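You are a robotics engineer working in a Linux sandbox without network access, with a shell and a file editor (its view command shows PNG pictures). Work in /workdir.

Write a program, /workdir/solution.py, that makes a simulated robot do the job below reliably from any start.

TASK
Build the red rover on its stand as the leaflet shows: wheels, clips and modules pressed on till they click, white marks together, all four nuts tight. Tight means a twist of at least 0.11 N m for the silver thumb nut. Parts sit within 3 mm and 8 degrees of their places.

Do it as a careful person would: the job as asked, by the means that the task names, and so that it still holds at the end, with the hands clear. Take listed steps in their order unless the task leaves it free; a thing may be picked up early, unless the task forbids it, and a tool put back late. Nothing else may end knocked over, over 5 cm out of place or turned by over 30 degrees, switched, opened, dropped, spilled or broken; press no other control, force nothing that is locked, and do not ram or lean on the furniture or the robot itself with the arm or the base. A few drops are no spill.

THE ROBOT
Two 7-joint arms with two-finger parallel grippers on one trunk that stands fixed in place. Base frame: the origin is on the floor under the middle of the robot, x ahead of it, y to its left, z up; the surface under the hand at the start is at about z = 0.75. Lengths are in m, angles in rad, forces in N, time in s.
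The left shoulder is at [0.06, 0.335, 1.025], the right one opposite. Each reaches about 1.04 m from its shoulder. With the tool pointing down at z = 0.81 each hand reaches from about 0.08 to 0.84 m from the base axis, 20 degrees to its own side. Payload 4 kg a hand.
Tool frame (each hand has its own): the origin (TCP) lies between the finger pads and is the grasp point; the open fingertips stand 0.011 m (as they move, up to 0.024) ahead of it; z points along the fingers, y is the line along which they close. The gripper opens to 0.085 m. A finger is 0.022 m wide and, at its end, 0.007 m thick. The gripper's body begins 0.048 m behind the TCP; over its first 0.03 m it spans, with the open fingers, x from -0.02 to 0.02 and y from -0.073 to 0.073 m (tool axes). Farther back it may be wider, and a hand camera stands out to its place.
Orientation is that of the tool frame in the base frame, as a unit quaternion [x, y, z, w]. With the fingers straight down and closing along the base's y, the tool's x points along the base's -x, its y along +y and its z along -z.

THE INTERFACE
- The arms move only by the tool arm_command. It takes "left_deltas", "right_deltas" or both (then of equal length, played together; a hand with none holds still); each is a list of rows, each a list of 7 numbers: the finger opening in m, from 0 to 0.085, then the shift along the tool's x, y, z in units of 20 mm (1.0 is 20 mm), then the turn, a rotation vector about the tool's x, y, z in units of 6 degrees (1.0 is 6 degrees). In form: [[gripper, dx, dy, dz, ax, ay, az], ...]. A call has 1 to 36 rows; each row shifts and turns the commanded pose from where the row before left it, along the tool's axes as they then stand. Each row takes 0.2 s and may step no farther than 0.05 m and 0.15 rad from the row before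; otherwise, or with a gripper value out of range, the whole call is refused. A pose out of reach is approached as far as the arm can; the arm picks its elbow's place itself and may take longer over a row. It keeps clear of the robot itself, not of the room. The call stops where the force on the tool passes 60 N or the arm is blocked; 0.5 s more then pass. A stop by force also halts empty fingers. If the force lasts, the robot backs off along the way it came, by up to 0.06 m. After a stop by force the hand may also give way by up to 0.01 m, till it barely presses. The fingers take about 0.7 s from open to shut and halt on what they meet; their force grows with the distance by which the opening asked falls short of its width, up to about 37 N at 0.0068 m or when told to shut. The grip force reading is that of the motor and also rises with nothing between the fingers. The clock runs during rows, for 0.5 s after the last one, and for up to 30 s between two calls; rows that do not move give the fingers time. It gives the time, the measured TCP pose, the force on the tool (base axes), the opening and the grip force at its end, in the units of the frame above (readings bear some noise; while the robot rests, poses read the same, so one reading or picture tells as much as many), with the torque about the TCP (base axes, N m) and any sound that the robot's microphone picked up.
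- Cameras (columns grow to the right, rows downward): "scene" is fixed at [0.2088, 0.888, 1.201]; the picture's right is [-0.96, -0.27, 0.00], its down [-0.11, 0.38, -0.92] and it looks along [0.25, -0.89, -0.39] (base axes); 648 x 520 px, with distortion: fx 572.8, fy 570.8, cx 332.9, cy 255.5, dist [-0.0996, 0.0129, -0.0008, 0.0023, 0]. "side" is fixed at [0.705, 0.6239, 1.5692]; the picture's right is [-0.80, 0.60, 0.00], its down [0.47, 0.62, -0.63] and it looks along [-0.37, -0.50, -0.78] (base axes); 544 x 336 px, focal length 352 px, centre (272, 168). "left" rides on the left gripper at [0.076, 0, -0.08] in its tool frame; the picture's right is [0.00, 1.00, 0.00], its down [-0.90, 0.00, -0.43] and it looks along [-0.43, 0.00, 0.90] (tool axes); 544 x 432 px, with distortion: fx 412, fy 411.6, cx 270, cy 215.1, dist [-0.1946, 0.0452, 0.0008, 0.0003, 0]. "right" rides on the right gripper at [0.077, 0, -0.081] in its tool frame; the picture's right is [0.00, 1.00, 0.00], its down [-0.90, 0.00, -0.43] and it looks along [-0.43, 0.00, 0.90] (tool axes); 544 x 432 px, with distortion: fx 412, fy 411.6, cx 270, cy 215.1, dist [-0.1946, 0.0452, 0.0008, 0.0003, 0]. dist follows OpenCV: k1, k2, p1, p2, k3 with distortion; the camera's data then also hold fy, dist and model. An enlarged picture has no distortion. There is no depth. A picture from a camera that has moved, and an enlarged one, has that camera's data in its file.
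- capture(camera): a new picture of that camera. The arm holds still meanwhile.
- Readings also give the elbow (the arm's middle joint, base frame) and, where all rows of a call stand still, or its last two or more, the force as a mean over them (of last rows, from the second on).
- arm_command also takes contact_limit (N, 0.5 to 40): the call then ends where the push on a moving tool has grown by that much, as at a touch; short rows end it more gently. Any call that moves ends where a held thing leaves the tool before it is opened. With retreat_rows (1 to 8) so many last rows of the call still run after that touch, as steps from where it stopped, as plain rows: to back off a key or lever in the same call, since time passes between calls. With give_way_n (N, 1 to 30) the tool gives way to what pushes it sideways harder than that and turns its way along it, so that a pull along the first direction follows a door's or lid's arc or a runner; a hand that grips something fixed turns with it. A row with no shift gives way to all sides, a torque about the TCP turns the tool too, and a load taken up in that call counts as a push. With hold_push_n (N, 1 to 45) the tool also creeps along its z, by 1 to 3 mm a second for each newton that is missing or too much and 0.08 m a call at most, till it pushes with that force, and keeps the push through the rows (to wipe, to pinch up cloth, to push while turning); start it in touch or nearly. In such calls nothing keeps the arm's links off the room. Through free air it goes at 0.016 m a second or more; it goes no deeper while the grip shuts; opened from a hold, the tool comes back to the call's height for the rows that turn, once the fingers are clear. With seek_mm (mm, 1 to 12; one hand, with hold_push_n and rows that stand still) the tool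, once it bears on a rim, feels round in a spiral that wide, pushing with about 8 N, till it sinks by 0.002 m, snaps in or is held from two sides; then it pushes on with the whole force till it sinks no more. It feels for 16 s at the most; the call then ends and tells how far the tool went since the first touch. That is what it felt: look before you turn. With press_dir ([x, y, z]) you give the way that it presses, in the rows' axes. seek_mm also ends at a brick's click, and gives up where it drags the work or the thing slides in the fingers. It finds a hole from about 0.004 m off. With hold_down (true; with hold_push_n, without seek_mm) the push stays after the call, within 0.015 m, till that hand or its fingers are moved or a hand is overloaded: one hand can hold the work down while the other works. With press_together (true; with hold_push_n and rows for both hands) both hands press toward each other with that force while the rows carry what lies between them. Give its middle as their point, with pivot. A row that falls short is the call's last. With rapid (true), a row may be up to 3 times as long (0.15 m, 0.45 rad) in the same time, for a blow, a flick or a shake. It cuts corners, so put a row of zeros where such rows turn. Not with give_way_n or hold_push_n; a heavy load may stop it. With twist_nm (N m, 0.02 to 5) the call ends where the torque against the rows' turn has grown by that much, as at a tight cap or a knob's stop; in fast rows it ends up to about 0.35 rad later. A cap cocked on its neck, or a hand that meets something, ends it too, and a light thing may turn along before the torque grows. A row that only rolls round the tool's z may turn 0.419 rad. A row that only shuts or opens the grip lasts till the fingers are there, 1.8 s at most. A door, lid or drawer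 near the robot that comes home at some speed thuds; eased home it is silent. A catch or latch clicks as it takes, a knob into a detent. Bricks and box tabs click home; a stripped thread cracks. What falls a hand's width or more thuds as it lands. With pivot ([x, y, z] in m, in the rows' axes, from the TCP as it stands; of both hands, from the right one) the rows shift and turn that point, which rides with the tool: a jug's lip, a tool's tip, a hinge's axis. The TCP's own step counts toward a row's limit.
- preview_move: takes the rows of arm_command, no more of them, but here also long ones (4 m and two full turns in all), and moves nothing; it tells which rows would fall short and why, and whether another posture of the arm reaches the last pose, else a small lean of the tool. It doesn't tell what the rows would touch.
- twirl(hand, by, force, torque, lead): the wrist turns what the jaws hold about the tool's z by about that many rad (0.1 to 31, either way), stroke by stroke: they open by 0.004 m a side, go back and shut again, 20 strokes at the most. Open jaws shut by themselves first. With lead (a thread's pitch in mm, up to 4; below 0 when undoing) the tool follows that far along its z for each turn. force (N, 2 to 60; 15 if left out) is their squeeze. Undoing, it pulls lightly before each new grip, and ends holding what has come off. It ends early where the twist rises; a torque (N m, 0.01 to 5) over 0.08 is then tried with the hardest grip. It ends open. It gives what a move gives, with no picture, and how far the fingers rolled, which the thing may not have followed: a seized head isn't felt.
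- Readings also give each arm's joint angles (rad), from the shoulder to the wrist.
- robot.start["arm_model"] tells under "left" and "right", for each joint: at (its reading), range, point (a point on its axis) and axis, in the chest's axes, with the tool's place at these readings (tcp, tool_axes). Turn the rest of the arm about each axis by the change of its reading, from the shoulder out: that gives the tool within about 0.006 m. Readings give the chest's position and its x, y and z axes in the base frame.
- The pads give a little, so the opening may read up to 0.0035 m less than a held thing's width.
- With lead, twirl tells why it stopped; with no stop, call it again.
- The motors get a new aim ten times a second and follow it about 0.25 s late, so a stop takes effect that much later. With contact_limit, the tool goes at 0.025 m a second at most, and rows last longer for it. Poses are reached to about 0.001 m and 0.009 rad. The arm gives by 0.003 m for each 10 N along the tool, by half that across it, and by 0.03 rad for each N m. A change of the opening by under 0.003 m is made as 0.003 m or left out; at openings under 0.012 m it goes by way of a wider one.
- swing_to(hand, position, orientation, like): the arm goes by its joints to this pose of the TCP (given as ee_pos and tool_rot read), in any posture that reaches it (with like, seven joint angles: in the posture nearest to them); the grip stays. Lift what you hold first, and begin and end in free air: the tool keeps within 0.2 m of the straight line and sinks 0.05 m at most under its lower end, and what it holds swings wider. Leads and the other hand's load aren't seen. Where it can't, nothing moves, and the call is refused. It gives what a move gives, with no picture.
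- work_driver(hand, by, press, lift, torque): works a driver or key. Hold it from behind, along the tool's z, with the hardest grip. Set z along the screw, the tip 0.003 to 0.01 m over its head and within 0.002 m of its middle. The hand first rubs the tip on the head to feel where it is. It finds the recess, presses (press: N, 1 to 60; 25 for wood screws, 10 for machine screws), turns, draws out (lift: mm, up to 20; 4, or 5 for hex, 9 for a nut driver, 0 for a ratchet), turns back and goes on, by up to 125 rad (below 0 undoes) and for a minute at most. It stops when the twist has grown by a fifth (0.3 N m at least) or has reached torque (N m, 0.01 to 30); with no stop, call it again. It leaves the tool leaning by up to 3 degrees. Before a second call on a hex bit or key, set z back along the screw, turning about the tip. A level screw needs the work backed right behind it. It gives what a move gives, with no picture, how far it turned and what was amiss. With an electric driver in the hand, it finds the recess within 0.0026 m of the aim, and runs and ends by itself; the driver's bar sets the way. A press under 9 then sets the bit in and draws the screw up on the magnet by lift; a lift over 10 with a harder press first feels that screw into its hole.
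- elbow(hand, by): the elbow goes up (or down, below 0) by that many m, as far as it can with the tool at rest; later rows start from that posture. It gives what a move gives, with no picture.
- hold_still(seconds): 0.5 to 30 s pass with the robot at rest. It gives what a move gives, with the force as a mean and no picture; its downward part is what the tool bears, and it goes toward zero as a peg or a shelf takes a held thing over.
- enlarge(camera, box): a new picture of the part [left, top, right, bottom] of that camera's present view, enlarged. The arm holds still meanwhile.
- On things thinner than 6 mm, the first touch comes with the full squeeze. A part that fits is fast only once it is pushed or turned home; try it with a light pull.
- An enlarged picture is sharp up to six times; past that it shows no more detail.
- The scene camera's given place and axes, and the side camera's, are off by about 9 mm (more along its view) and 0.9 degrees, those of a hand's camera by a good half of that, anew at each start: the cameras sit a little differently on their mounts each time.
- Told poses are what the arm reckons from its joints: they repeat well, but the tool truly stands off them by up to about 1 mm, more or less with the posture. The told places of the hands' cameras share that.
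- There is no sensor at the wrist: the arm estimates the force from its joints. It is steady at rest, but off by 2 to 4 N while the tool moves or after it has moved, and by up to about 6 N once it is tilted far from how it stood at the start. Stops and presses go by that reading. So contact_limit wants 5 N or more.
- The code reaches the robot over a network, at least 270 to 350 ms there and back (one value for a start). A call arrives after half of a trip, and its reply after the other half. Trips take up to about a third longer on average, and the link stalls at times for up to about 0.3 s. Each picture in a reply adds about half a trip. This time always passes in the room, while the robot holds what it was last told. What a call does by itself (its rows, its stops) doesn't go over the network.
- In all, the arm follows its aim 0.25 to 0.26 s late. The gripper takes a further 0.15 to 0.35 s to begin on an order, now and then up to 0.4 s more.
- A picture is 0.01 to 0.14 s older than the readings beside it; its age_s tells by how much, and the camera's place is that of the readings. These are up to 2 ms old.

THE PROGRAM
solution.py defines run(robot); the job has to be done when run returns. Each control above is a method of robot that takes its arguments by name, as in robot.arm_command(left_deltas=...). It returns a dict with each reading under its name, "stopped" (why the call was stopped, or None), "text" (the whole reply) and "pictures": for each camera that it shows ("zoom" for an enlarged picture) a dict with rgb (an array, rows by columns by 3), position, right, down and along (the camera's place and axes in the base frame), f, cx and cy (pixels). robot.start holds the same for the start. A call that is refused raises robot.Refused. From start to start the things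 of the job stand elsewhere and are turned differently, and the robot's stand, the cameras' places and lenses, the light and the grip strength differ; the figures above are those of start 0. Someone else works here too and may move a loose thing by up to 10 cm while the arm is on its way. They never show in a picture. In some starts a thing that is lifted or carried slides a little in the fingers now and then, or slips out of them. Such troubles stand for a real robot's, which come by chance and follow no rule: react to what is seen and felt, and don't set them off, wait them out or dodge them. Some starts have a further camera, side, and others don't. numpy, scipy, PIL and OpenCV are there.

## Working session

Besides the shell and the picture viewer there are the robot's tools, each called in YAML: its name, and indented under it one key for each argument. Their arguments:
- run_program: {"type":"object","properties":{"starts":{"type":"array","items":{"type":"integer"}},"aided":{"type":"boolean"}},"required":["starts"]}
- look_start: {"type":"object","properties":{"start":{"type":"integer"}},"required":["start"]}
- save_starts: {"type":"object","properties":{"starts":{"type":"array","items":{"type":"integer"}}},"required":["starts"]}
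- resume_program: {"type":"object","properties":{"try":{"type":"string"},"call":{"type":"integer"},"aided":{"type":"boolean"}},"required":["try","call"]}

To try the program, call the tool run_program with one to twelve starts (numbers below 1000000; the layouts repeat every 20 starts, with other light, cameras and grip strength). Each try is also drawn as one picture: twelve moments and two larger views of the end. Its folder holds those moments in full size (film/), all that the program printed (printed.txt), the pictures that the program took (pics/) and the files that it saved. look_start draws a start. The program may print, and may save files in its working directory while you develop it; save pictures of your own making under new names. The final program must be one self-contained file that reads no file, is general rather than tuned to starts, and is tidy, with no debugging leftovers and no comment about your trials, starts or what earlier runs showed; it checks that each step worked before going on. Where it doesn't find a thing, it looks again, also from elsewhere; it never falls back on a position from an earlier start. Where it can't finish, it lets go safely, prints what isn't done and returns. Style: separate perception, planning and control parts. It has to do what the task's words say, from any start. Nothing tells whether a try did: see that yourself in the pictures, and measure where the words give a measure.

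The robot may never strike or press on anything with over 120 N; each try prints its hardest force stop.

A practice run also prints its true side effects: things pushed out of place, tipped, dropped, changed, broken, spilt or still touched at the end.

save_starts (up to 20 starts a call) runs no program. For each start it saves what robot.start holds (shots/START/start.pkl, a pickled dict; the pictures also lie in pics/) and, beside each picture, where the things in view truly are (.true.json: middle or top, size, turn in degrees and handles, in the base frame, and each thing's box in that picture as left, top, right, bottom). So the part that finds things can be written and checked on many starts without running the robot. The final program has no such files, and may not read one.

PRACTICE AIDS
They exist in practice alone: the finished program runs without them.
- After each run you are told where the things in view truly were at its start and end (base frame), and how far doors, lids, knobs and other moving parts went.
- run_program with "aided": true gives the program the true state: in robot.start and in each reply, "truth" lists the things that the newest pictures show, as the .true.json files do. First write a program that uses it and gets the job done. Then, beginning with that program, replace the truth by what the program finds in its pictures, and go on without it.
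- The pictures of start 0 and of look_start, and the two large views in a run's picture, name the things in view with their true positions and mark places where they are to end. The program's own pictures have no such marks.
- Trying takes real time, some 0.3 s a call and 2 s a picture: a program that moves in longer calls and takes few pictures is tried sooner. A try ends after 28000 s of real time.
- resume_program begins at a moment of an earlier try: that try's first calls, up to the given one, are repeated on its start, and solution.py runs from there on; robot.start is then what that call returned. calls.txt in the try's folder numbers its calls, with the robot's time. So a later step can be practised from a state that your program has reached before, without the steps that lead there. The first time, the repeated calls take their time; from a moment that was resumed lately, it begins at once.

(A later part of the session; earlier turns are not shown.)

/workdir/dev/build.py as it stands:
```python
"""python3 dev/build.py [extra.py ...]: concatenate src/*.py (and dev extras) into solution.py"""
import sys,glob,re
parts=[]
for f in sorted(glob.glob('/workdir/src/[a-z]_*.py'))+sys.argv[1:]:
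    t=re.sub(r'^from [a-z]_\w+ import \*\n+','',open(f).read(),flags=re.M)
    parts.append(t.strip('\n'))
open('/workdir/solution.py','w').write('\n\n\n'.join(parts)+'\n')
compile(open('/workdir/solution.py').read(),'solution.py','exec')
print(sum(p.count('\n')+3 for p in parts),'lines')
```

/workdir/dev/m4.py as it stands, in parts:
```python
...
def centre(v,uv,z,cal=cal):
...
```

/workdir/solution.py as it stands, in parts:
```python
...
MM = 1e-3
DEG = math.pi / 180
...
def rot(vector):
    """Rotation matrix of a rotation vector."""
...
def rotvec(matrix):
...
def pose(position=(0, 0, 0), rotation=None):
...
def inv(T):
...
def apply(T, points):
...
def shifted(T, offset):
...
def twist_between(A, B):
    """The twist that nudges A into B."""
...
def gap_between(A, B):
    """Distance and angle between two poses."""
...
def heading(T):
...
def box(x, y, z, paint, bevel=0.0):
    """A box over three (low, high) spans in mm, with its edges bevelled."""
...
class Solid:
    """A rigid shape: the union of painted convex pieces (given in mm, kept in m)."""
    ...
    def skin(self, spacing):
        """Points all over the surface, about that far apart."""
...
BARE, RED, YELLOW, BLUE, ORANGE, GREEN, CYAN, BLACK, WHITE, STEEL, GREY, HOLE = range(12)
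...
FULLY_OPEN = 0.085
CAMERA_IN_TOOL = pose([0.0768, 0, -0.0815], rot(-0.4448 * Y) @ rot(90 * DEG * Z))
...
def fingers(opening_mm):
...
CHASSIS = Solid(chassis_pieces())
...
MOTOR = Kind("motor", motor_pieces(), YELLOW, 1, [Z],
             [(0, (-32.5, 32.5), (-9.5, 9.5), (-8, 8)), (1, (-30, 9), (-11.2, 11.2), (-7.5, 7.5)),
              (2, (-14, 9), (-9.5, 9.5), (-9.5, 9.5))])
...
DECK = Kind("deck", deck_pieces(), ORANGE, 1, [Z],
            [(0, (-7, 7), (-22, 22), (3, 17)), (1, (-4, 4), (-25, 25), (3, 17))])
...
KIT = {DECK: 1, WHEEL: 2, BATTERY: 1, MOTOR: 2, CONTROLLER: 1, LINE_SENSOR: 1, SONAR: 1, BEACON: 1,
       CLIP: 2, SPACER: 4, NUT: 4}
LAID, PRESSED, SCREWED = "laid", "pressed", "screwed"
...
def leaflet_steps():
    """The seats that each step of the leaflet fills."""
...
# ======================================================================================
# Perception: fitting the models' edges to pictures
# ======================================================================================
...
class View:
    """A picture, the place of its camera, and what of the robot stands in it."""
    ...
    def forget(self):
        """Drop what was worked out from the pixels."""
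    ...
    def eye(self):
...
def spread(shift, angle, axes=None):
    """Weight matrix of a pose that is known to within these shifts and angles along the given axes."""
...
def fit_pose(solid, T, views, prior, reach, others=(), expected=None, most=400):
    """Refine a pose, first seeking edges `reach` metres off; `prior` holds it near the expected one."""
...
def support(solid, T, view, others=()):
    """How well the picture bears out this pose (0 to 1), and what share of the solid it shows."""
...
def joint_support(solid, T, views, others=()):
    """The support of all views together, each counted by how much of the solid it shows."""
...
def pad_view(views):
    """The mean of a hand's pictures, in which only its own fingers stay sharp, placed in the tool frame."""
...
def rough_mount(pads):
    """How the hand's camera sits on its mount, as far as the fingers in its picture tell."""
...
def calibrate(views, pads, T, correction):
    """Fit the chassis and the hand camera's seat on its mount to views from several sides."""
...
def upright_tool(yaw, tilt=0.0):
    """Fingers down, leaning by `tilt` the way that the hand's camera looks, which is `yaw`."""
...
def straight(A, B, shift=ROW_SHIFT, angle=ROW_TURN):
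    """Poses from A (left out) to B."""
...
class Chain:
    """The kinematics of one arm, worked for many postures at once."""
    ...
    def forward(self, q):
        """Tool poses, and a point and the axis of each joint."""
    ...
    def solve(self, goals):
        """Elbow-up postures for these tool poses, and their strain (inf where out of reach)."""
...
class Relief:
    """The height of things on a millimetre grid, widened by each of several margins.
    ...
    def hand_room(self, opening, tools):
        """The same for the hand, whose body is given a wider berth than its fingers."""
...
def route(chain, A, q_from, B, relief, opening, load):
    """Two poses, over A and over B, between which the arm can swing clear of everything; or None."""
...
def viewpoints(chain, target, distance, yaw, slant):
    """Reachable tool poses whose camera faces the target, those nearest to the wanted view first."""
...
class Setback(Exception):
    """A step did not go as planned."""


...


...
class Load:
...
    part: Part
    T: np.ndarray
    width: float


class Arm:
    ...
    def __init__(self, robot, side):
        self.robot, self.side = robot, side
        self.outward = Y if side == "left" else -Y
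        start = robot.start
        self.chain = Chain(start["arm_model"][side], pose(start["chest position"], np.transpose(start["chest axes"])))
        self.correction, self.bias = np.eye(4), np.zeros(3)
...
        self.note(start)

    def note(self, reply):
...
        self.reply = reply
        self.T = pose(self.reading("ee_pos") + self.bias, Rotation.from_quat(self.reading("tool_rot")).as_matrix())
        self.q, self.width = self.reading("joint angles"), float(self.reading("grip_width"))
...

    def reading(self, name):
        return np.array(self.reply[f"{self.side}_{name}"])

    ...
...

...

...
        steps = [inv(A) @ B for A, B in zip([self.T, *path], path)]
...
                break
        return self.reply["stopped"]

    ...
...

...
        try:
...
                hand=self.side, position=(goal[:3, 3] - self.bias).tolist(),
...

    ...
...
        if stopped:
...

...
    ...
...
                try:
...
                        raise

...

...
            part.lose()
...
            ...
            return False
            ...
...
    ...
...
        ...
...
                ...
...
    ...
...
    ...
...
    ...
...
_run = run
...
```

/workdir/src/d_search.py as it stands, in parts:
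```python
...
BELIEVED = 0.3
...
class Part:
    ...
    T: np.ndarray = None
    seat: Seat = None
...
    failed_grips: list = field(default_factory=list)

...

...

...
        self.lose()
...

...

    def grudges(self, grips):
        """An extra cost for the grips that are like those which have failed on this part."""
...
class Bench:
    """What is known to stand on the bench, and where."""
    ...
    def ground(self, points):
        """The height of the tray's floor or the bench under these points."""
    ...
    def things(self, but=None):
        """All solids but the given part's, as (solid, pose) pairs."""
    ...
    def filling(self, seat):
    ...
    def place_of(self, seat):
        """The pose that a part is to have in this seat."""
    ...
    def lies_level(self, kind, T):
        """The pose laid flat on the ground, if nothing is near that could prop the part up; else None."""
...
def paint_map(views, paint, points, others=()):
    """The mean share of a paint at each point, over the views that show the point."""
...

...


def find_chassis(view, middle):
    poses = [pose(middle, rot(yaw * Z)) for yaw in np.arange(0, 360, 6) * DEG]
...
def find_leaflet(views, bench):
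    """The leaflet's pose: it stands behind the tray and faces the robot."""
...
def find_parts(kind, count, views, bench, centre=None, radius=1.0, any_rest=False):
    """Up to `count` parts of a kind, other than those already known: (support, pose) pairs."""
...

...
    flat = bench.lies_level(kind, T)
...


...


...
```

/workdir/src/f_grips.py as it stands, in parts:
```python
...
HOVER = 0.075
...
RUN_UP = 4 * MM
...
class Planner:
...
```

```bash
cd /workdir; export OMP_NUM_THREADS=1
cat > src/g_arm.py <<'E'
from f_grips import *


# ======================================================================================
# Control: one arm and its camera
# ======================================================================================

class Setback(Exception):
    """A step did not go as planned."""


class Slipped(Setback):
    """The part has left the fingers."""


@dataclass
class Load:
    """A part in the fingers, its pose in the tool frame and the width by which it is held."""
    part: Part
    T: np.ndarray
    width: float


class Arm:
    LONGEST_CALL = 36

    def __init__(self, robot, side):
        self.robot, self.side = robot, side
        self.outward = Y if side == "left" else -Y
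        start = robot.start
        self.chain = Chain(start["arm_model"][side], pose(start["chest position"], np.transpose(start["chest axes"])))
        self.correction, self.bias = np.eye(4), np.zeros(3)
        self.opening, self.load, self.parked = FULLY_OPEN, None, False
        self.note(start)

    def note(self, reply):
        """Take in the readings of a reply; returns why its call was stopped, or None."""
        self.reply = reply
        self.T = pose(self.reading("ee_pos") + self.bias, Rotation.from_quat(self.reading("tool_rot")).as_matrix())
        self.q, self.width = self.reading("joint angles"), float(self.reading("grip_width"))
        if self.load and self.width < self.load.width - 6 * MM:
            raise Slipped(f"the {self.load.part.kind.name} has left the fingers")
        return reply["stopped"]

    def reading(self, name):
        return np.array(self.reply[f"{self.side}_{name}"])

    @property
    def span(self):
        """How far apart the fingers truly stand."""
        return self.load.width if self.load else min(self.width, FULLY_OPEN)

    def play(self, rows, **options):
        return self.note(self.robot.arm_command(**{f"{self.side}_deltas": rows}, **options))

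    def move(self, *goals, **options):
        """Go straight through these poses; returns why it was stopped, or None."""
        path = [T for A, B in zip([self.T, *goals], goals) for T in straight(A, B)]
        steps = [inv(A) @ B for A, B in zip([self.T, *path], path)]
        rows = [[self.opening, *(step[:3, 3] / 0.02).tolist(), *(rotvec(step) / (6 * DEG)).tolist()] for step in steps]
        for first in range(0, len(rows), self.LONGEST_CALL):
            if self.play(rows[first:first + self.LONGEST_CALL], **options):
                break
        return self.reply["stopped"]

    def rise(self, height):
        return self.move(shifted(self.T, height * Z))

    def stay(self, count=1, **options):
        return self.play([[self.opening, 0, 0, 0, 0, 0, 0]] * count, **options)

    def set_fingers(self, opening):
        if abs(opening - self.opening) > 1e-4:
            self.opening = float(opening)
            self.stay()

    def press(self, way, force, count, **options):
        """Push along a direction of the base frame with this force for so many rows."""
        return self.stay(count, hold_push_n=force, press_dir=(way @ self.T[:3, :3]).tolist(), **options)

    def swing(self, goal, posture, splits=2):
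        """Go by the joints, in halves where the whole way is refused."""
        try:
            return self.note(self.robot.swing_to(
                hand=self.side, position=(goal[:3, 3] - self.bias).tolist(),
                orientation=Rotation.from_matrix(goal[:3, :3]).as_quat().tolist(), like=posture.tolist()))
        except self.robot.Refused as refusal:
            if not splits:
                raise Setback(f"the {self.side} arm cannot swing there: {refusal}")
        halfway = (self.q + posture) / 2
        return (self.swing(shifted(self.chain.forward(halfway)[0][0], self.bias), halfway, splits - 1)
                or self.swing(goal, posture, splits - 1))

    def way_to(self, goal, relief):
        load = apply(self.load.T, self.load.part.kind.solid.skin(5 * MM)) if self.load else None
        return route(self.chain, self.T, self.q, goal, relief, self.span, load)

    def travel(self, goal, relief, way=None):
        """Go to a pose over the top of everything."""
        over_here, over_goal = way or self.way_to(goal, relief) or (None, None)
        if over_here is None:
            raise Setback(f"the {self.side} arm has no free way")
        self.parked = False
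        stopped = ((not np.allclose(over_here, self.T) and self.move(over_here))
                   or self.swing(over_goal, self.chain.solve(over_goal)[0][0])
                   or (not np.allclose(over_goal, goal) and self.move(goal)))
        if stopped:
            raise Setback(f"the {self.side} arm was stopped on its way: {stopped}")

    def capture(self):
        picture = self.robot.capture(camera=self.side)["pictures"][self.side]
        self.T[:3, :3] = (View(picture).told @ inv(CAMERA_IN_TOOL))[:3, :3]
        blockers = [(fingers(round(self.span / MM)), self.T)]
        return View(picture, apply(self.T, CAMERA_IN_TOOL[:3, 3]), self.correction, blockers)
E
cat > src/h_scout.py <<'E'
from g_arm import *


# ======================================================================================
# Control: looking round
# ======================================================================================

class Scout:
    """Moves the hands' cameras about and keeps the picture of the bench up to date."""

    CALIBRATION_VIEWS = {"right": ((0, 25), (-90, 25), (-180, 25), (-270, 65)),
                         "left": ((-90, 65), (0, 25), (-180, 25), (-270, 25))}
    SURVEY_VIEWS = [(-0.02, y, -180) for y in (0.1, 0.28, 0.44)] + [(0.11, y, 0) for y in (0.44, 0.28, 0.1)]
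    UNSEEN = Solid([box((-400, 400), (-900, 900), (-100, 90), BARE), box((190, 400), (-900, 900), (0, 220), BARE)])

    def __init__(self, robot):
        self.robot = robot
        self.arms = [Arm(robot, side) for side in ("right", "left")]
        self.bench = self.planner = None
        self.centre = red_spot([View(picture) for picture in robot.start["pictures"].values()])

    def relief(self):
        if self.planner is None:
            return Relief([(self.UNSEEN, pose(self.centre))], self.centre[2])
        return self.planner.relief(self.bench.things())

    def park(self, arm):
        if not arm.parked:
            yaw = -100 * DEG if arm.side == "left" else -170 * DEG
            arm.travel(pose([0.3, 0, 1.1] + 0.55 * arm.outward, upright_tool(yaw)), self.relief())
            arm.parked = True

    def make_way(self, arm):
        for other in self.arms:
            if other is not arm:
                self.park(other)

    def look_at(self, arm, point, distance, yaw, slant):
        """A picture of a point from about the wanted side; a list, as there may be no way to get one."""
        self.make_way(arm)
        arm.set_fingers(FULLY_OPEN)
        relief = self.relief()
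        for goal in viewpoints(arm.chain, point, distance, yaw * DEG, slant * DEG)[:40]:
            way = relief.hand_room(FULLY_OPEN, goal)[0] >= 12 and arm.way_to(goal, relief)
            if way:
                arm.travel(goal, relief, way)
                return [arm.capture()]
        return []

    def calibrate_on_chassis(self, arm):
        """Find the chassis and, by it, the true seat of the hand's camera; returns the pictures."""
        views, chassis = [], self.bench and self.bench.chassis
        for yaw, slant in self.CALIBRATION_VIEWS[arm.side]:
            views += self.look_at(arm, self.centre, 0.32, yaw, slant)
            if chassis is None and views:
                score, found = find_chassis(views[-1], self.centre)
                if score > BELIEVED:
                    chassis, self.centre = pose(found[:3, 3], rot(heading(found) * Z)), found[:3, 3]
        if chassis is None:
            raise Setback("the chassis was not found")
        pads = pad_view(views)
        mount = rough_mount(pads)
        for view in views:
            view.T = view.told @ mount
        chassis = fit_pose(CHASSIS, chassis, views, spread([0.02, 0.02, 0.01], [0.002, 0.002, 0.1]), 0.01)
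        chassis, arm.correction = calibrate(views, pads, chassis, mount)
        if joint_support(CHASSIS, chassis, views) < BELIEVED:
            raise Setback(f"the {arm.side} camera could not be calibrated")
        self.bench = self.bench or Bench(chassis)
        offset = self.bench.chassis[:3, 3] - chassis[:3, 3]
        arm.bias, arm.T = arm.bias + offset, shifted(arm.T, offset)
        for view in views:
            view.T = shifted(view.T, offset)
        return views

    def scan_side(self, arm):
        """Pictures of the half of the bench that lies on this arm's side."""
        return [view for ahead, aside, yaw in self.SURVEY_VIEWS for view in
                self.look_at(arm, self.centre + [ahead, 0, -0.025] + aside * arm.outward, 0.38, yaw, 20)]

    def survey(self):
        views = []
        for arm in self.arms:
            views += self.calibrate_on_chassis(arm) + self.scan_side(arm)
            if self.bench.leaflet is None:
                views += self.look_at(arm, self.centre + [0.22, -0.03, 0.08], 0.5, 0, 55)
                self.bench.leaflet = find_leaflet(views, self.bench)[1]
        self.planner = Planner(self.bench, [arm.chain for arm in self.arms])
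        for kind in KIT:
            self.identify(kind, views)

    def identify(self, kind, views, **where):
        """Give the parts of this kind that have no place yet the places that the views bear out."""
        missing = [part for part in self.bench.parts if part.kind is kind and part.T is None and not part.held]
        if missing:
            for part, (score, T) in zip(missing, find_parts(kind, len(missing), views, self.bench, **where)):
                if score > BELIEVED:
                    part.T = T

    def find_again(self, part, near):
        """Look for a part that is not where it was: first round the given point, then everywhere."""
        part.T, views = None, []
        point = np.r_[near[:2], self.bench.ground(near)]
        arm = self.arms[int(point[1] > (0.15 if self.arms[1].parked else -0.15))]
        for yaw in (0, -180):
            views += self.look_at(arm, point, 0.4, yaw, 15)
        for any_rest in (False, True):
            self.identify(part.kind, views, centre=point, radius=0.14, any_rest=any_rest)
        for arm in self.arms if part.T is None else ():
            views += self.scan_side(arm)
        for any_rest in (False, True):
            self.identify(part.kind, views, any_rest=any_rest)
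E
cat > src/i_builder.py <<'E'
from h_scout import *


# ======================================================================================
# Control: building the rover
# ======================================================================================

class Builder:
    TOUCH = 8
    PUSHES = (20, 32, 45)
    SETBACKS_ALLOWED = 10

    def __init__(self, robot):
        self.robot, self.scout = robot, Scout(robot)
        self.steps = leaflet_steps()

    @property
    def bench(self):
        return self.scout.bench

    def open_seats(self, step):
        return [seat for seat in step if not (self.bench and self.bench.filling(seat))]

    def build(self):
        if self.scout.planner is None:
            self.scout.survey()
        for step in self.steps:
            setbacks = 0
            while self.open_seats(step):
                try:
                    self.advance(self.open_seats(step))
                except Setback as setback:
                    setbacks += 1
                    print(f"Setback: {setback}")
                    self.free_hands()
                    if setbacks > self.SETBACKS_ALLOWED:
                        raise

    def advance(self, seats):
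        """Make one move toward filling these seats."""
        for part in self.bench.parts:
            if part.T is None and any(seat.kind is part.kind for seat in seats):
                self.scout.find_again(part, self.scout.centre if part.last_seen is None else part.last_seen)
        move = self.scout.planner.next_move(seats)
        if move.cost == math.inf:
            raise Setback(f"no way was found to fit the {seats[0].kind.name}")
        arm = self.scout.arms[move.hand]
        self.scout.make_way(arm)
        if self.pick(arm, move):
            self.place(arm, move)

    def pick(self, arm, move):
        """Take the part; False if it has turned out to lie otherwise than was planned for."""
        part, planned = move.part, move.start @ move.grip
        arm.set_fingers(FULLY_OPEN)
        arm.travel(shifted(planned, HOVER * Z), self.scout.relief())
        score, found = sight(part.kind, move.start, arm.capture(), self.bench, self.bench.things(but=part))
        if score < BELIEVED:
            part.lose()
            raise Setback(f"the {part.kind.name} is not where it was")
        part.T, tool = found, found @ move.grip
        shift, angle = gap_between(planned, tool)
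        if shift > 3 * MM or angle > 5 * DEG:
            return False
        arm.set_fingers(move.openings[0])
        stopped = arm.move(shifted(tool, (HOVER - 0.02) * Z)) or arm.move(tool, contact_limit=self.TOUCH)
        if not stopped:
            arm.set_fingers(0)
        if stopped or not -4.5 * MM < arm.width - move.width < 2 * MM:
            part.failed_grips.append(move.grip)
            arm.set_fingers(move.openings[0])
            arm.rise(HOVER)
            raise Setback(f"the {part.kind.name} could not be gripped")
        arm.load = Load(part, inv(arm.T) @ found, move.width)
        part.take()
        return True

    def place(self, arm, move):
        part, seat = move.part, move.seat
        way = -Z if seat is None else self.bench.chassis[:3, :3] @ seat.way
        run_in = -way * (RUN_UP + (seat.depth if seat else 0.006))
        goal = move.goal
        arm.travel(shifted(goal @ inv(arm.load.T), run_in + 0.035 * Z), self.scout.relief())
        for _ in range(2):
            view = arm.capture()
            self.check_load(arm, view)
            if seat:
                goal = seen_seat(seat, goal, view, self.bench, [(part.kind.solid, arm.T @ arm.load.T)])
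            tool = goal @ inv(arm.load.T)
            entry = shifted(tool, run_in)
            arm.move(shifted(entry, max(0, arm.T[2, 3] - entry[2, 3] - 0.02) * Z), entry)
        if seat:
            self.fit(arm, seat, tool, way)
        else:
            arm.move(shifted(tool, 1.5 * MM * way), contact_limit=6)
        self.release(arm, move.openings[1])
        if seat:
            self.inspect(arm, part, seat, goal)

    def check_load(self, arm, view):
        """See how the part sits in the fingers."""
        score, T = sight_held(arm.load.part.kind, arm.T @ arm.load.T, view, arm.T)
        if score < BELIEVED:
            raise Setback(f"the {arm.load.part.kind.name} has shifted in the fingers")
        arm.load.T = inv(arm.T) @ T

    def fit(self, arm, seat, tool, way):
        """Bring the held part from just outside its seat into it, and fix it there."""
        def missing():
            return (tool[:3, 3] - arm.T[:3, 3]) @ way

        arm.move(shifted(tool, 1.5 * MM * way), contact_limit=10 if seat.fixing != SCREWED else 6)
        print("   missing %.1f" % (missing() / MM))
        if seat.fixing == PRESSED:
            for force in self.PUSHES:
                arm.press(way, force, 6)
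                print("   pressed", force, "missing %.1f" % (missing() / MM))
                if "click" in arm.reply["text"]:
                    break
        elif seat.fixing == SCREWED:
            for _ in range(3):
                load, arm.load = arm.load, None
                arm.note(self.robot.twirl(hand=arm.side, by=31, force=15, torque=0.2, lead=1.0))
                print("   twirled, missing %.1f" % (missing() / MM))
                arm.load = load
                if "twist" in arm.reply["text"]:
                    break

    def release(self, arm, opening):
        load, arm.load = arm.load, None
        load.part.put(arm.T @ load.T)
        arm.set_fingers(opening)
        arm.rise(HOVER)

    def inspect(self, arm, part, seat, goal):
        """Make sure by a picture that the part sits in its seat."""
        arm.set_fingers(FULLY_OPEN)
        view, others = arm.capture(), self.bench.things(but=part)
        T = fit_pose(part.kind.solid, goal, [view], spread(2 * MM, 0.05), 3 * MM, others)
        print("   inspect", support(part.kind.solid, T, view, others), twist_between(goal, T) * 1e3)
        part.T, part.seat = T if seat.kind in (DECK, MOTOR) else goal, seat
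        part.T = min((part.T @ twin for twin in part.kind.twins), key=lambda T: gap_between(T, self.bench.place_of(seat))[1])

    def free_hands(self):
        """Put down whatever is still held."""
        for arm in self.scout.arms:
            if arm.load:
                raise SystemExit


def run(robot):
    builder = Builder(robot)
    builder.build()
    for arm in builder.scout.arms:
        builder.scout.park(arm)
E
python3 - <<'E'
p='/workdir/src/d_search.py';t=open(p).read()
t=t.replace('''    seat: Seat = None
    failed_grips''','''    seat: Seat = None
    held: bool = False
    last_seen: np.ndarray = None
    failed_grips''')
t=t.replace('''    def grudges(self, grips):''','''    def lose(self):
        self.last_seen, self.T = self.middle, None

    def take(self):
        self.lose()
        self.held = True

    def put(self, T):
        self.T, self.held = T, False

    def grudges(self, grips):''')
t=t.replace('''def find_chassis(''','''def red_spot(views):
    """Roughly where the red chassis stands: the reddest patch of its size on the bench."""
    step = 0.005
    points = np.stack(np.meshgrid(np.arange(0.15, 0.9, step), np.arange(-0.6, 0.6, step), 0.78, indexing="ij"), -1)[:, :, 0]
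    shares = paint_map(views, RED, points)
    scores = cv2.GaussianBlur(shares, (0, 0), 0.045 / step) - cv2.GaussianBlur(shares, (0, 0), 0.12 / step)
    return points[np.unravel_index(scores.argmax(), scores.shape)]


def find_chassis(''')
t+='''

def sight(kind, T, view, bench, others):
    """Fit a part that should lie at T to a close picture: (support, pose)."""
    flat = bench.lies_level(kind, T)
    prior = spread(1.5 * MM, 0.06) if flat is None else spread([3 * MM, 3 * MM, 0.5 * MM], [0.003, 0.003, 0.1])
    T = fit_pose(kind.solid, T if flat is None else flat, [view], prior, 3 * MM, others)
    return support(kind.solid, T, view, others)[0], T


def sight_held(kind, T, view, tool):
    """Fit a part in the fingers, between which it can only slide and turn: (support, pose)."""
    prior = spread([4 * MM, 0.5 * MM, 4 * MM], [0.015, 0.15, 0.015], tool[:3, :3])
    T = fit_pose(kind.solid, T, [view], prior, 2.5 * MM)
    return support(kind.solid, T, view)[0], T


def seen_seat(seat, goal, view, bench, in_hand):
    """The goal of a part, shifted to where this picture shows its seat to be."""
    base = bench.filling(seat.on) if seat.on else None
    solid, T = (base.kind.solid, base.T) if base else (CHASSIS, bench.chassis)
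    others = [(other, where) for other, where in bench.things() if where is not T or other is not solid] + in_hand
    nominal = min((bench.place_of(seat) @ twin for twin in seat.kind.twins), key=lambda twin: gap_between(twin, goal)[1])
    fitted = fit_pose(solid, goal @ inv(nominal) @ T, [view], spread(0.8 * MM, 0.003), 2 * MM, others, most=600)
    return fitted @ inv(T) @ nominal
'''
open(p,'w').write(t)
E
cat > dev/spy.py <<'E'
# ---- development harness (never part of the final program) ----
import pickle as _pk, time as _tm, traceback as _tb, base64 as _b64, builtins as _bi
np.set_printoptions(precision=1, suppress=True, linewidth=200)
_LOG = open('log.txt', 'w', buffering=1)
_FITS = []
def log(*a): _bi.print(*a, file=_LOG)
def print(*a):
    log('##', *a)
    if not str(a[0]).startswith(' '): _bi.print(*a)
def _tl(T): return '%.0f' % (math.acos(min(1, -T[2, 2])) / DEG) + ('^' if T[2, 0] > .1 else 'v' if T[2, 0] < -.1 else '')
class Spy:
    def __init__(self, robot, n0=0):
        self._r, self.n, self.start, self.Refused, self.pics = robot, n0, robot.start, robot.Refused, 0
    def __getattr__(self, name):
        f = getattr(self._r, name)
        def call(**k):
            side = k.get('hand') or k.get('camera') or ('left' if 'left_deltas' in k else 'right')
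            self.n += 1
            try: r = f(**k)
            except self.Refused as x:
                log(self.n, name, side, 'REFUSED', str(x)[:200]); raise
            opts = {a: (np.round(b, 2).tolist()) for a, b in k.items() if a not in ('hand', 'camera', 'position', 'orientation', 'like') and 'deltas' not in a}
            s = ''
            if name == 'arm_command':
                rows = np.array(k[side + '_deltas']); s = 'x%d op%.0f d%s ' % (len(rows), rows[0, 0] / MM, rows[:, 1:4].sum(0) * 20)
            if side + '_ee_pos' in r:
                s += 't%.0f p%s F%s w%.1f g%.0f' % (r['clock'], np.array(r[side + '_ee_pos']) / MM, np.array(r[side + '_wrist_force']), r[side + '_grip_width'] / MM, r[side + '_grip_force'])
            extra = [l for l in r['text'].split('\n') if l.strip() and not l.startswith(('clock', 'left_', 'right_', 'chest'))] if name != 'capture' else []
            if name == 'capture': self.pics += 1; s += 'pic%d' % self.pics
            log(self.n, name[:5], side[0].upper(), s, opts or '', r['stopped'] or '', ' / '.join(extra)[:400])
            return r
        return call
def _keep(tag, view, items):
    v = copy.copy(view).forget(); v.blockers = [(round(s.high[2] * 1e6), T) for s, T in v.blockers]
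    v.__class__ = _Plain; d = dict(v.__dict__)
    d['blockers'] = [(next(o for o in range(90) if fingers(o) is s), T) for s, T in view.blockers]
    _FITS.append((tag, SPY.n, d, items))
class _Plain: pass
def _wrap():
    g = globals()
    def sight_(kind, T, view, *a, f=sight):
        r = f(kind, T, view, *a); log('   sight', kind.name, '%.2f' % r[0], twist_between(T, r[1]) * 1e3); _keep('sight', view, [(kind.name, T), (kind.name, r[1])]); return r
    def held_(kind, T, view, tool, f=sight_held):
        r = f(kind, T, view, tool); log('   held', kind.name, '%.2f' % r[0], 'tool axes', (twist_between(T, r[1]).reshape(2, 3) @ tool[:3, :3]).ravel() * 1e3); _keep('held', view, [(kind.name, T), (kind.name, r[1])]); return r
    def seat_(seat, goal, view, *a, f=seen_seat):
        r = f(seat, goal, view, *a); log('   seat', twist_between(goal, r) * 1e3); return r
    g.update(sight=sight_, sight_held=held_, seen_seat=seat_)
    def next_move(self, seats, f=Planner.next_move):
        _save(); t = _tm.time(); m = f(self, seats)
        if m.cost < math.inf: log(f"=== {m.part.kind.name} {'seat %s' % (m.seat.T[:3, 3] / MM) if m.seat else 'STAGE'} {'RL'[m.hand]} cost {m.cost:.1f} w{m.width/MM:.0f} open{np.array(m.openings)/MM} {_tl(m.start@m.grip)}>{_tl(m.goal@m.grip)} from {m.start[:3,3]/MM} to {m.goal[:3,3]/MM} ({_tm.time()-t:.0f}s)")
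        return m
    Planner.next_move = next_move
    def move(self, *goals, f=Arm.move, **k):
        r = f(self, *goals, **k); log('      err', twist_between(goals[-1], self.T) * 1e3); return r
    Arm.move = move
    def capture(self, f=Arm.capture):
        v = f(self); _keep('pic', v, []); return v
    Arm.capture = capture
_STATES = {}
def _save():
    B = BUILDER; seats = [s for st in B.steps for s in st]; b = B.bench
    _STATES[SPY.n] = dict(chassis=b.chassis, tray=b.tray, leaflet=b.leaflet, centre=B.scout.centre,
        parts=[dict(p.__dict__, kind=p.kind.name, seat=seats.index(p.seat) if p.seat else None) for p in b.parts],
        arms=[dict(correction=a.correction, bias=a.bias, opening=a.opening, parked=a.parked) for a in B.scout.arms], start={k: v for k, v in START.items() if k in ('arm_model', 'chest position', 'chest axes')})
    _pk.dump(_STATES, open('states.pkl', 'wb'))
def _restore(B, S):
    seats = [s for st in B.steps for s in st]; b = B.scout.bench = Bench(S['chassis']); b.tray, b.leaflet, B.scout.centre = S['tray'], S['leaflet'], S['centre']
    for p, d in zip(b.parts, S['parts']): p.__dict__.update(d, kind=p.kind, seat=None if d['seat'] is None else seats[d['seat']])
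    for a, d in zip(B.scout.arms, S['arms']): a.__dict__.update(d); a.note(SPY.start)
    B.scout.planner = Planner(b, [a.chain for a in B.scout.arms])
RESUME = None
_run = run
def run(robot):
    global SPY, START, Builder, red_spot
    S = RESUME and _pk.loads(_b64.b64decode(RESUME[1]))
    SPY = Spy(robot, RESUME[0] if S else 0); _wrap()
    if S:
        SPY.start = {'pictures': {}, **S['start'], **robot._r.hold_still(seconds=.5)} if False else {'pictures': {}, **SPY.hold_still(seconds=.5), **S['start']}
        red_spot = lambda views: S['centre']
    START = SPY.start
    class B(Builder):
        def __init__(self, robot):
            global BUILDER
            super().__init__(robot); BUILDER = self
            if S: _restore(self, S)
    Builder = B
    t = _tm.time()
    try: _run(SPY)
    except BaseException:
        log(_tb.format_exc()); _bi.print('CRASH', _tb.format_exc()[-400:])
    finally:
        log('real %.0f s, cpu %.0f s' % (_tm.time() - t, _tm.process_time()))
        _pk.dump(_FITS, open('fits.pkl', 'wb'))
E
cat > dev/mk.py <<'E'
"""python3 dev/mk.py [run_folder call] [extra.py]: dev build, optionally resuming from a saved state"""
import sys,subprocess,pickle,base64,glob
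a=sys.argv[1:];extra=[x for x in a if x.endswith('.py')];a=[x for x in a if not x.endswith('.py')]
subprocess.run(['python3','/workdir/dev/build.py','/workdir/dev/spy.py',*extra],check=True)
if a:
    S=pickle.load(open(glob.glob(f'/workdir/runs/{a[0]}*/states.pkl')[0],'rb'));n=int(a[1])
    assert n in S,sorted(S)
    t=open('/workdir/solution.py').read().replace('RESUME = None',f'RESUME = ({n}, "{base64.b64encode(pickle.dumps(S[n])).decode()}")')
    open('/workdir/solution.py','w').write(t)
E
python3 dev/mk.py; python3 -c "
import os;os.chdir('/tmp');import sys;sys.path[:0]=['/workdir'];import solution"
```

```text
2069 lines
```

run_program:
  starts: [0,1,2]

```text
start 0: the program ran to its end; ended at 303 s after 78 calls; force stops 0; side effects: rv motor0 is still touched; picture: runs/011_start0/film.png
truly, at the start (base frame, m): gear motor middle [0.303, 0.011, 0.77], turned 82.0 degrees; gear motor middle [0.539, 0.11, 0.775], turned -70.0 degrees; rover battery middle [0.465, 0.185, 0.766], turned 180.0 degrees; deck spacer middle [0.505, 0.408, 0.771], turned -57.0 degrees; deck spacer middle [0.396, 0.436, 0.771], turned -84.0 degrees; deck spacer middle [0.469, 0.256, 0.776], turned 40.0 degrees; deck spacer middle [0.478, 0.294, 0.776], turned 83.0 degrees; rover deck middle [0.557, -0.402, 0.777], turned 80.0 degrees; drive wheel middle [0.384, -0.17, 0.766], turned -70.0 degrees; drive wheel middle [0.441, 0.11, 0.766], turned 32.0 degrees; motor clip middle [0.317, -0.204, 0.766], turned -105.0 degrees; motor clip middle [0.316, -0.07, 0.766], turned -104.0 degrees; silver thumb nut middle [0.635, 0.33, 0.757], turned -138.0 degrees; silver thumb nut middle [0.496, 0.359, 0.762], turned -88.0 degrees; silver thumb nut middle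 [0.661, 0.243, 0.757], turned 122.0 degrees; silver thumb nut middle [0.359, 0.296, 0.762], turned -14.0 degrees
truly, at the end (base frame, m): gear motor middle [0.303, 0.011, 0.77], turned 82.0 degrees; gear motor middle [0.494, 0.026, 0.792], turned -180.0 degrees; rover battery middle [0.465, 0.185, 0.766], turned 180.0 degrees; deck spacer middle [0.505, 0.408, 0.771], turned -57.0 degrees; deck spacer middle [0.396, 0.436, 0.771], turned -84.0 degrees; deck spacer middle [0.469, 0.256, 0.776], turned 40.0 degrees; deck spacer middle [0.478, 0.294, 0.776], turned 83.0 degrees; rover deck middle [0.557, -0.402, 0.777], turned 80.0 degrees; drive wheel middle [0.384, -0.17, 0.766], turned -70.0 degrees; drive wheel middle [0.441, 0.11, 0.766], turned 32.0 degrees; motor clip middle [0.317, -0.204, 0.766], turned -105.0 degrees; motor clip middle [0.316, -0.07, 0.766], turned -104.0 degrees; silver thumb nut middle [0.635, 0.33, 0.757], turned -138.0 degrees; silver thumb nut middle [0.496, 0.359, 0.762], turned -88.0 degrees; silver thumb nut middle [0.661, 0.243, 0.757], turned 122.0 degrees; silver thumb nut middle [0.359, 0.296, 0.762], turned -14.0 degrees
Setback: the motor is not where it was
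Setback: the right arm has no free way
CRASH e exception, another exception occurred:

Traceback (most recent call last):
  File "solution.py", line 2062, in run
    try: _run(SPY)
         ~~~~^^^^^
  File "solution.py", line 1970, in run
    builder.build()
    ~~~~~~~~~~~~~^^
  File "solution.py", line 1852, in build
    self.free_hands()
    ~~~~~~~~~~~~~~~^^
  File "solution.py", line 1965, in free_hands
    raise SystemExit
SystemExit

start 1: the program ran to its end; ended at 254 s after 84 calls; force stops 0; side effects: none; picture: runs/011_start1/film.png
truly, at the start (base frame, m): gear motor middle [0.545, -0.195, 0.775], turned -17.0 degrees; gear motor middle [0.546, 0.126, 0.775], turned 2.0 degrees; rover battery middle [0.465, 0.185, 0.766], turned 180.0 degrees; deck spacer middle [0.394, 0.252, 0.776], turned -180.0 degrees; deck spacer middle [0.377, 0.3, 0.776], turned -19.0 degrees; deck spacer middle [0.347, 0.363, 0.776], turned -79.0 degrees; deck spacer middle [0.489, 0.246, 0.776], turned -144.0 degrees; rover deck middle [0.421, -0.413, 0.777], turned -77.0 degrees; drive wheel middle [0.365, -0.148, 0.766], turned 174.0 degrees; drive wheel middle [0.423, 0.103, 0.766], turned 17.0 degrees; motor clip middle [0.391, -0.269, 0.761], turned 14.0 degrees; motor clip middle [0.566, 0.2, 0.761], turned 25.0 degrees; silver thumb nut middle [0.521, 0.361, 0.762], turned -43.0 degrees; silver thumb nut middle [0.577, 0.351, 0.762], turned -173.0 degrees; silver thumb nut middle [0.64, 0.271, 0.757], turned 47.0 degrees; silver thumb nut middle [0.405, 0.423, 0.757], turned 90.0 degrees
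truly, at the end (base frame, m): gear motor middle [0.494, -0.086, 0.792], turned 180.0 degrees; gear motor middle [0.494, 0.027, 0.792], turned -180.0 degrees; rover battery middle [0.465, 0.185, 0.766], turned -180.0 degrees; deck spacer middle [0.394, 0.252, 0.776], turned -180.0 degrees; deck spacer middle [0.377, 0.3, 0.776], turned -19.0 degrees; deck spacer middle [0.347, 0.363, 0.776], turned -79.0 degrees; deck spacer middle [0.489, 0.246, 0.776], turned -144.0 degrees; rover deck middle [0.421, -0.414, 0.777], turned -77.0 degrees; drive wheel middle [0.365, -0.148, 0.766], turned 174.0 degrees; drive wheel middle [0.423, 0.103, 0.766], turned 17.0 degrees; motor clip middle [0.391, -0.269, 0.761], turned 14.0 degrees; motor clip middle [0.566, 0.2, 0.761], turned 25.0 degrees; silver thumb nut middle [0.521, 0.361, 0.762], turned -43.0 degrees; silver thumb nut middle [0.577, 0.351, 0.762], turned -173.0 degrees; silver thumb nut middle [0.64, 0.271, 0.757], turned 47.0 degrees; silver thumb nut middle [0.405, 0.423, 0.757], turned 90.0 degrees
Setback: no way was found to fit the clip
Setback: no way was found to fit the clip
Setback: no way was found to fit the clip
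Setback: no way was found to fit the clip
Setback: no way was found to fit the clip
Setback: no way was found to fit the clip
Setback: no way was found to fit the clip
Setback: no way was found to fit the clip
Setback: no way was found to fit the clip
Setback: no way was found to fit the clip
Setback: no way was found to fit the clip
CRASH  _run(SPY)
         ~~~~^^^^^
  File "solution.py", line 1970, in run
    builder.build()
    ~~~~~~~~~~~~~^^
  File "solution.py", line 1848, in build
    self.advance(self.open_seats(step))
    ~~~~~~~~~~~~^^^^^^^^^^^^^^^^^^^^^^^
  File "solution.py", line 1863, in advance
    raise Setback(f"no way was found to fit the {seats[0].kind.name}")
<run_path>.Setback: no way was found to fit the clip

start 2: the program ran to its end; ended at 213 s after 63 calls; force stops 0; side effects: none; picture: runs/011_start2/film.png
truly, at the start (base frame, m): gear motor middle [0.545, -0.242, 0.775], turned -90.0 degrees; gear motor middle [0.522, 0.079, 0.775], turned -19.0 degrees; rover battery middle [0.522, 0.167, 0.766], turned -78.0 degrees; deck spacer middle [0.341, 0.248, 0.776], turned -179.0 degrees; deck spacer middle [0.367, 0.214, 0.776], turned 13.0 degrees; deck spacer middle [0.455, 0.358, 0.771], turned -55.0 degrees; deck spacer middle [0.427, 0.205, 0.776], turned -55.0 degrees; rover deck middle [0.388, -0.428, 0.779], turned 1.0 degrees; drive wheel middle [0.375, -0.238, 0.766], turned -147.0 degrees; drive wheel middle [0.42, 0.07, 0.766], turned -13.0 degrees; motor clip middle [0.476, -0.195, 0.761], turned -82.0 degrees; motor clip middle [0.579, 0.005, 0.761], turned -171.0 degrees; silver thumb nut middle [0.699, 0.179, 0.757], turned -97.0 degrees; silver thumb nut middle [0.46, 0.402, 0.757], turned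 -149.0 degrees; silver thumb nut middle [0.327, 0.357, 0.757], turned -161.0 degrees; silver thumb nut middle [0.439, 0.246, 0.762], turned 39.0 degrees
truly, at the end (base frame, m): gear motor middle [0.545, -0.242, 0.775], turned -90.0 degrees; gear motor middle [0.494, -0.024, 0.792], turned -180.0 degrees; rover battery middle [0.522, 0.167, 0.766], turned -78.0 degrees; deck spacer middle [0.341, 0.248, 0.776], turned -179.0 degrees; deck spacer middle [0.367, 0.214, 0.776], turned 13.0 degrees; deck spacer middle [0.455, 0.358, 0.771], turned -55.0 degrees; deck spacer middle [0.427, 0.205, 0.776], turned -55.0 degrees; rover deck middle [0.388, -0.428, 0.779], turned 1.0 degrees; drive wheel middle [0.375, -0.238, 0.766], turned -147.0 degrees; drive wheel middle [0.42, 0.07, 0.766], turned -13.0 degrees; motor clip middle [0.476, -0.195, 0.761], turned -82.0 degrees; motor clip middle [0.579, 0.005, 0.761], turned -171.0 degrees; silver thumb nut middle [0.699, 0.179, 0.757], turned -97.0 degrees; silver thumb nut middle [0.46, 0.402, 0.757], turned -149.0 degrees; silver thumb nut middle [0.327, 0.357, 0.757], turned -161.0 degrees; silver thumb nut middle [0.439, 0.246, 0.762], turned 39.0 degrees
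Setback: the left arm has no free way
Setback: the left arm has no free way
Setback: the left arm has no free way
Setback: the left arm has no free way
Setback: the left arm has no free way
Setback: the left arm has no free way
Setback: the left arm has no free way
Setback: the left arm has no free way
Setback: the left arm has no free way
Setback: the left arm has no free way
Setback: the left arm has no free way
CRASH line 1866, in advance
    if self.pick(arm, move):
       ~~~~~~~~~^^^^^^^^^^^
  File "solution.py", line 1873, in pick
    arm.travel(shifted(planned, HOVER * Z), self.scout.relief())
    ~~~~~~~~~~^^^^^^^^^^^^^^^^^^^^^^^^^^^^^^^^^^^^^^^^^^^^^^^^^^
  File "solution.py", line 1695, in travel
    raise Setback(f"the {self.side} arm has no free way")
<run_path>.Setback: the left arm has no free way
```

```bash
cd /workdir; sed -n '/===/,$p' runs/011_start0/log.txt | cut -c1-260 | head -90
```

```text
=== motor seat [-33.5  46.   11.2] R cost 4.8 w65 open[77. 70.] 45^>45v from [540.  108.7 764.3] to [493.6 -76.9 791.4] (1s)
46 swing L t189 p[ 298.6  550.4 1099.2] F[ 0.3  0.5 -0.3] w85.3 g0   
47 swing R t199 p[521.8 101.4 853.1] F[ 1.1  1.5 -1.8] w85.3 g0   
48 captu R pic22   
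   sight motor 0.02 [ 0.4  0.1 -0.1 -0.   0.  12.2]
## Setback: the motor is not where it was
49 swing R t214 p[ 437.4  109.1 1031.3] F[ 2.9 -1.4  1.3] w85.3 g0   
50 captu R pic23   
51 swing R t225 p[ 520.5  109.1 1049.4] F[-0.3 -0.9 -1.5] w85.3 g0   
52 captu R pic24   
=== motor seat [-33.5 -46.   11.2] L cost 4.7 w65 open[77. 70.] 30v>60^ from [533.3 175.7 764.1] to [493.6  15.1 791.4] (0s)
53 swing R t233 p[ 299.9 -550.3 1100.1] F[ 1.5 -0.9 -1.8] w85.3 g0   
54 swing L t236 p[549.9 182.3 854.1] F[-0.3 -0.7 -1. ] w85.3 g0   
55 captu L pic25   
   sight motor 0.57 [ 0.5 -0.7  0.1  0.5  0.   6.2]
56 arm_c L x1 op77 d[0. 0. 0.] t238 p[549.9 182.7 854.5] F[-0.2 -0.5 -1.3] w77.2 g0   left joints allow a turn about the tool's z of: [4.014, -2.967]
57 arm_c L x1 op77 d[ 9.8  0.5 17.4] t240 p[549.1 182.2 834. ] F[ 0.4 -0.2 -0.7] w77.2 g0   left joints allow a turn about the tool's z of: [4.014, -2.967]
      err [-0.8  0.1 -0.5  6.1  3.4  0.4]
58 arm_c L x2 op77 d[27.9  0.7 46.8] t243 p[550.6 181.4 779.4] F[-0.7 -1.1 -2.2] w77.2 g0 {'contact_limit': 8}  left joints allow a turn about the tool's z of: [4.014, -2.967]
      err [ 0.7 -0.7 -0.1 -2.   2.   0.5]
59 arm_c L x1 op0 d[0. 0. 0.] t245 p[550.3 181.7 779.9] F[-0.6 -1.2 -2.3] w64.8 g37   left joints allow a turn about the tool's z of: [4.014, -2.967]
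60 arm_c L x3 op0 d[-50.2   0.1 -86.5] t246 p[550.5 181.9 880.4] F[ 1.  -0.8 -1.1] w64.8 g37   left joints allow a turn about the tool's z of: [4.014, -2.967]
      err [ 0.2  0.2  0.5  0.3 -1.9  0.1]
61 swing L t256 p[491.5  32.2 880.1] F[ 1.  -1.  -1.9] w64.8 g37   
62 arm_c L x1 op0 d[-19.9  -0.5  11.8] t257 p[492.7  31.6 856.6] F[ 0.3  0.1 -0.5] w64.8 g37   left joints allow a turn about the tool's z of: [0.349, -5.76]
      err [ 0.8 -0.3 -0.4 -2.2 -0.3 -0.7]
63 captu L pic26   
   held motor 0.54 tool axes [-0.5  0.5  0.1  2.7 15.2  4.3]
   seat [-0.1 -0.4  0.9 -0.8  0.4 -1.5]
64 arm_c L x2 op0 d[-28.1   0.1  17.1] t259 p[492.4  31.  823.5] F[ 0.9  0.2 -1.5] w64.8 g36   left joints allow a turn about the tool's z of: [0.349, -5.76]
      err [-0.1 -0.1 -0.2  1.1 -0.7  1.3]
65 captu L pic27   
   held motor 0.52 tool axes [  0.1   0.   -0.3   4.7 -14.5   1.1]
   seat [ 0.2 -0.   0.2  0.6  0.5 -0.8]
66 arm_c L x2 op0 d[-0.2 -0.5 -0.1] t261 p[492.5  31.  823.9] F[ 1.  -0.2 -1.4] w64.8 g36   left joints allow a turn about the tool's z of: [0.349, -5.76]
      err [-0.4 -0.2  0.6  3.6  1.7  2. ]
67 arm_c L x1 op0 d[-12.7  -0.5   7.3] t263 p[493.1  31.2 811.1] F[0.  0.3 2.7] w64.8 g37 {'contact_limit': 10}  left joints allow a turn about the tool's z of: [2.443, -5.76]
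      err [ 0.3  0.   1.9 -7.8 -2.   4.1]
##    missing 0.4
68 arm_c L x1 op70 d[0. 0. 0.] t264 p[493.   31.1 809. ] F[ 1.1 -1.  -0.6] w70.0 g0   left joints allow a turn about the tool's z of: [2.443, -5.76]
69 arm_c L x2 op70 d[ 64.7   0.6 -37.8] t265 p[492.2  32.1 884.7] F[ 0.5 -0.5 -1.8] w70.0 g0   left joints allow a turn about the tool's z of: [0.524, -5.585]
      err [-0.8  1.   0.7  2.5  1.4  2.4]
70 arm_c L x1 op85 d[0. 0. 0.] t267 p[492.5  31.9 884.2] F[ 0.6 -0.5 -1.9] w84.8 g0   left joints allow a turn about the tool's z of: [0.524, -5.585]
71 captu L pic28   
##    inspect (0.5374692921876281, 1.0) [  0.1  -0.1   1.2 -16.8 -13.3   3. ]
=== motor STAGE R cost 7.9 w65 open[77. 73.] 0>0 from [303.1  10.7 759.3] to [ 715.1 -340.9  759.3] (10s)
72 swing L t288 p[ 298.9  550.5 1099.4] F[ 0.5 -0.5 -0.5] w84.8 g0   
73 swing R t295 p[298.5  11.6 853.2] F[-0.5 -1.2 -1.9] w85.3 g0   
74 captu R pic29   
   sight motor 0.60 [0.3 0.1 0.2 4.7 0.6 7. ]
75 arm_c R x1 op77 d[0. 0. 0.] t297 p[298.9  11.6 853.6] F[-0.4 -1.2 -1.9] w77.2 g0   right joints allow a turn about the tool's z of: [2.618, -5.236]
76 arm_c R x1 op77 d[ 0.5  0.1 20. ] t298 p[299.3  10.5 833.1] F[ 0.1 -1.3  0. ] w77.2 g0   right joints allow a turn about the tool's z of: [2.618, -5.236]
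      err [-0.1 -0.9 -0.5 -2.  -1.5 -5.3]
77 arm_c R x2 op77 d[-0.1 -1.  54.5] t301 p[299.6  11.9 778.9] F[ 0.8  0.9 -0.8] w77.2 g0 {'contact_limit': 8}  right joints allow a turn about the tool's z of: [2.967, -5.236]
      err [ 0.2  0.5  0.3 -2.  -1.5  2.8]
78 arm_c R x1 op0 d[0. 0. 0.] t303 p[299.7  11.9 779.3] F[ 0.9  0.9 -0.7] w64.8 g36   right joints allow a turn about the tool's z of: [2.967, -5.236]
## Setback: the right arm has no free way
Traceback (most recent call last):
  File "solution.py", line 1848, in build
    self.advance(self.open_seats(step))
    ~~~~~~~~~~~~^^^^^^^^^^^^^^^^^^^^^^^
  File "solution.py", line 1867, in advance
    self.place(arm, move)
    ~~~~~~~~~~^^^^^^^^^^^
  File "solution.py", line 1900, in place
    arm.travel(shifted(goal @ inv(arm.load.T), run_in + 0.035 * Z), self.scout.relief())
    ~~~~~~~~~~^^^^^^^^^^^^^^^^^^^^^^^^^^^^^^^^^^^^^^^^^^^^^^^^^^^^^^^^^^^^^^^^^^^^^^^^^^
  File "solution.py", line 1695, in travel
    raise Setback(f"the {self.side} arm has no free way")
<run_path>.Setback: the right arm has no free way

During handling of the above exception, another exception occurred:

Traceback (most recent call last):
  File "solution.py", line 2062, in run
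    try: _run(SPY)
         ~~~~^^^^^
  File "solution.py", line 1970, in run
    builder.build()
    ~~~~~~~~~~~~~^^
  File "solution.py", line 1852, in build
    self.free_hands()
    ~~~~~~~~~~~~~~~^^
  File "solution.py", line 1965, in free_hands
    raise SystemExit
SystemExit

real 264 s, cpu 45 s
```

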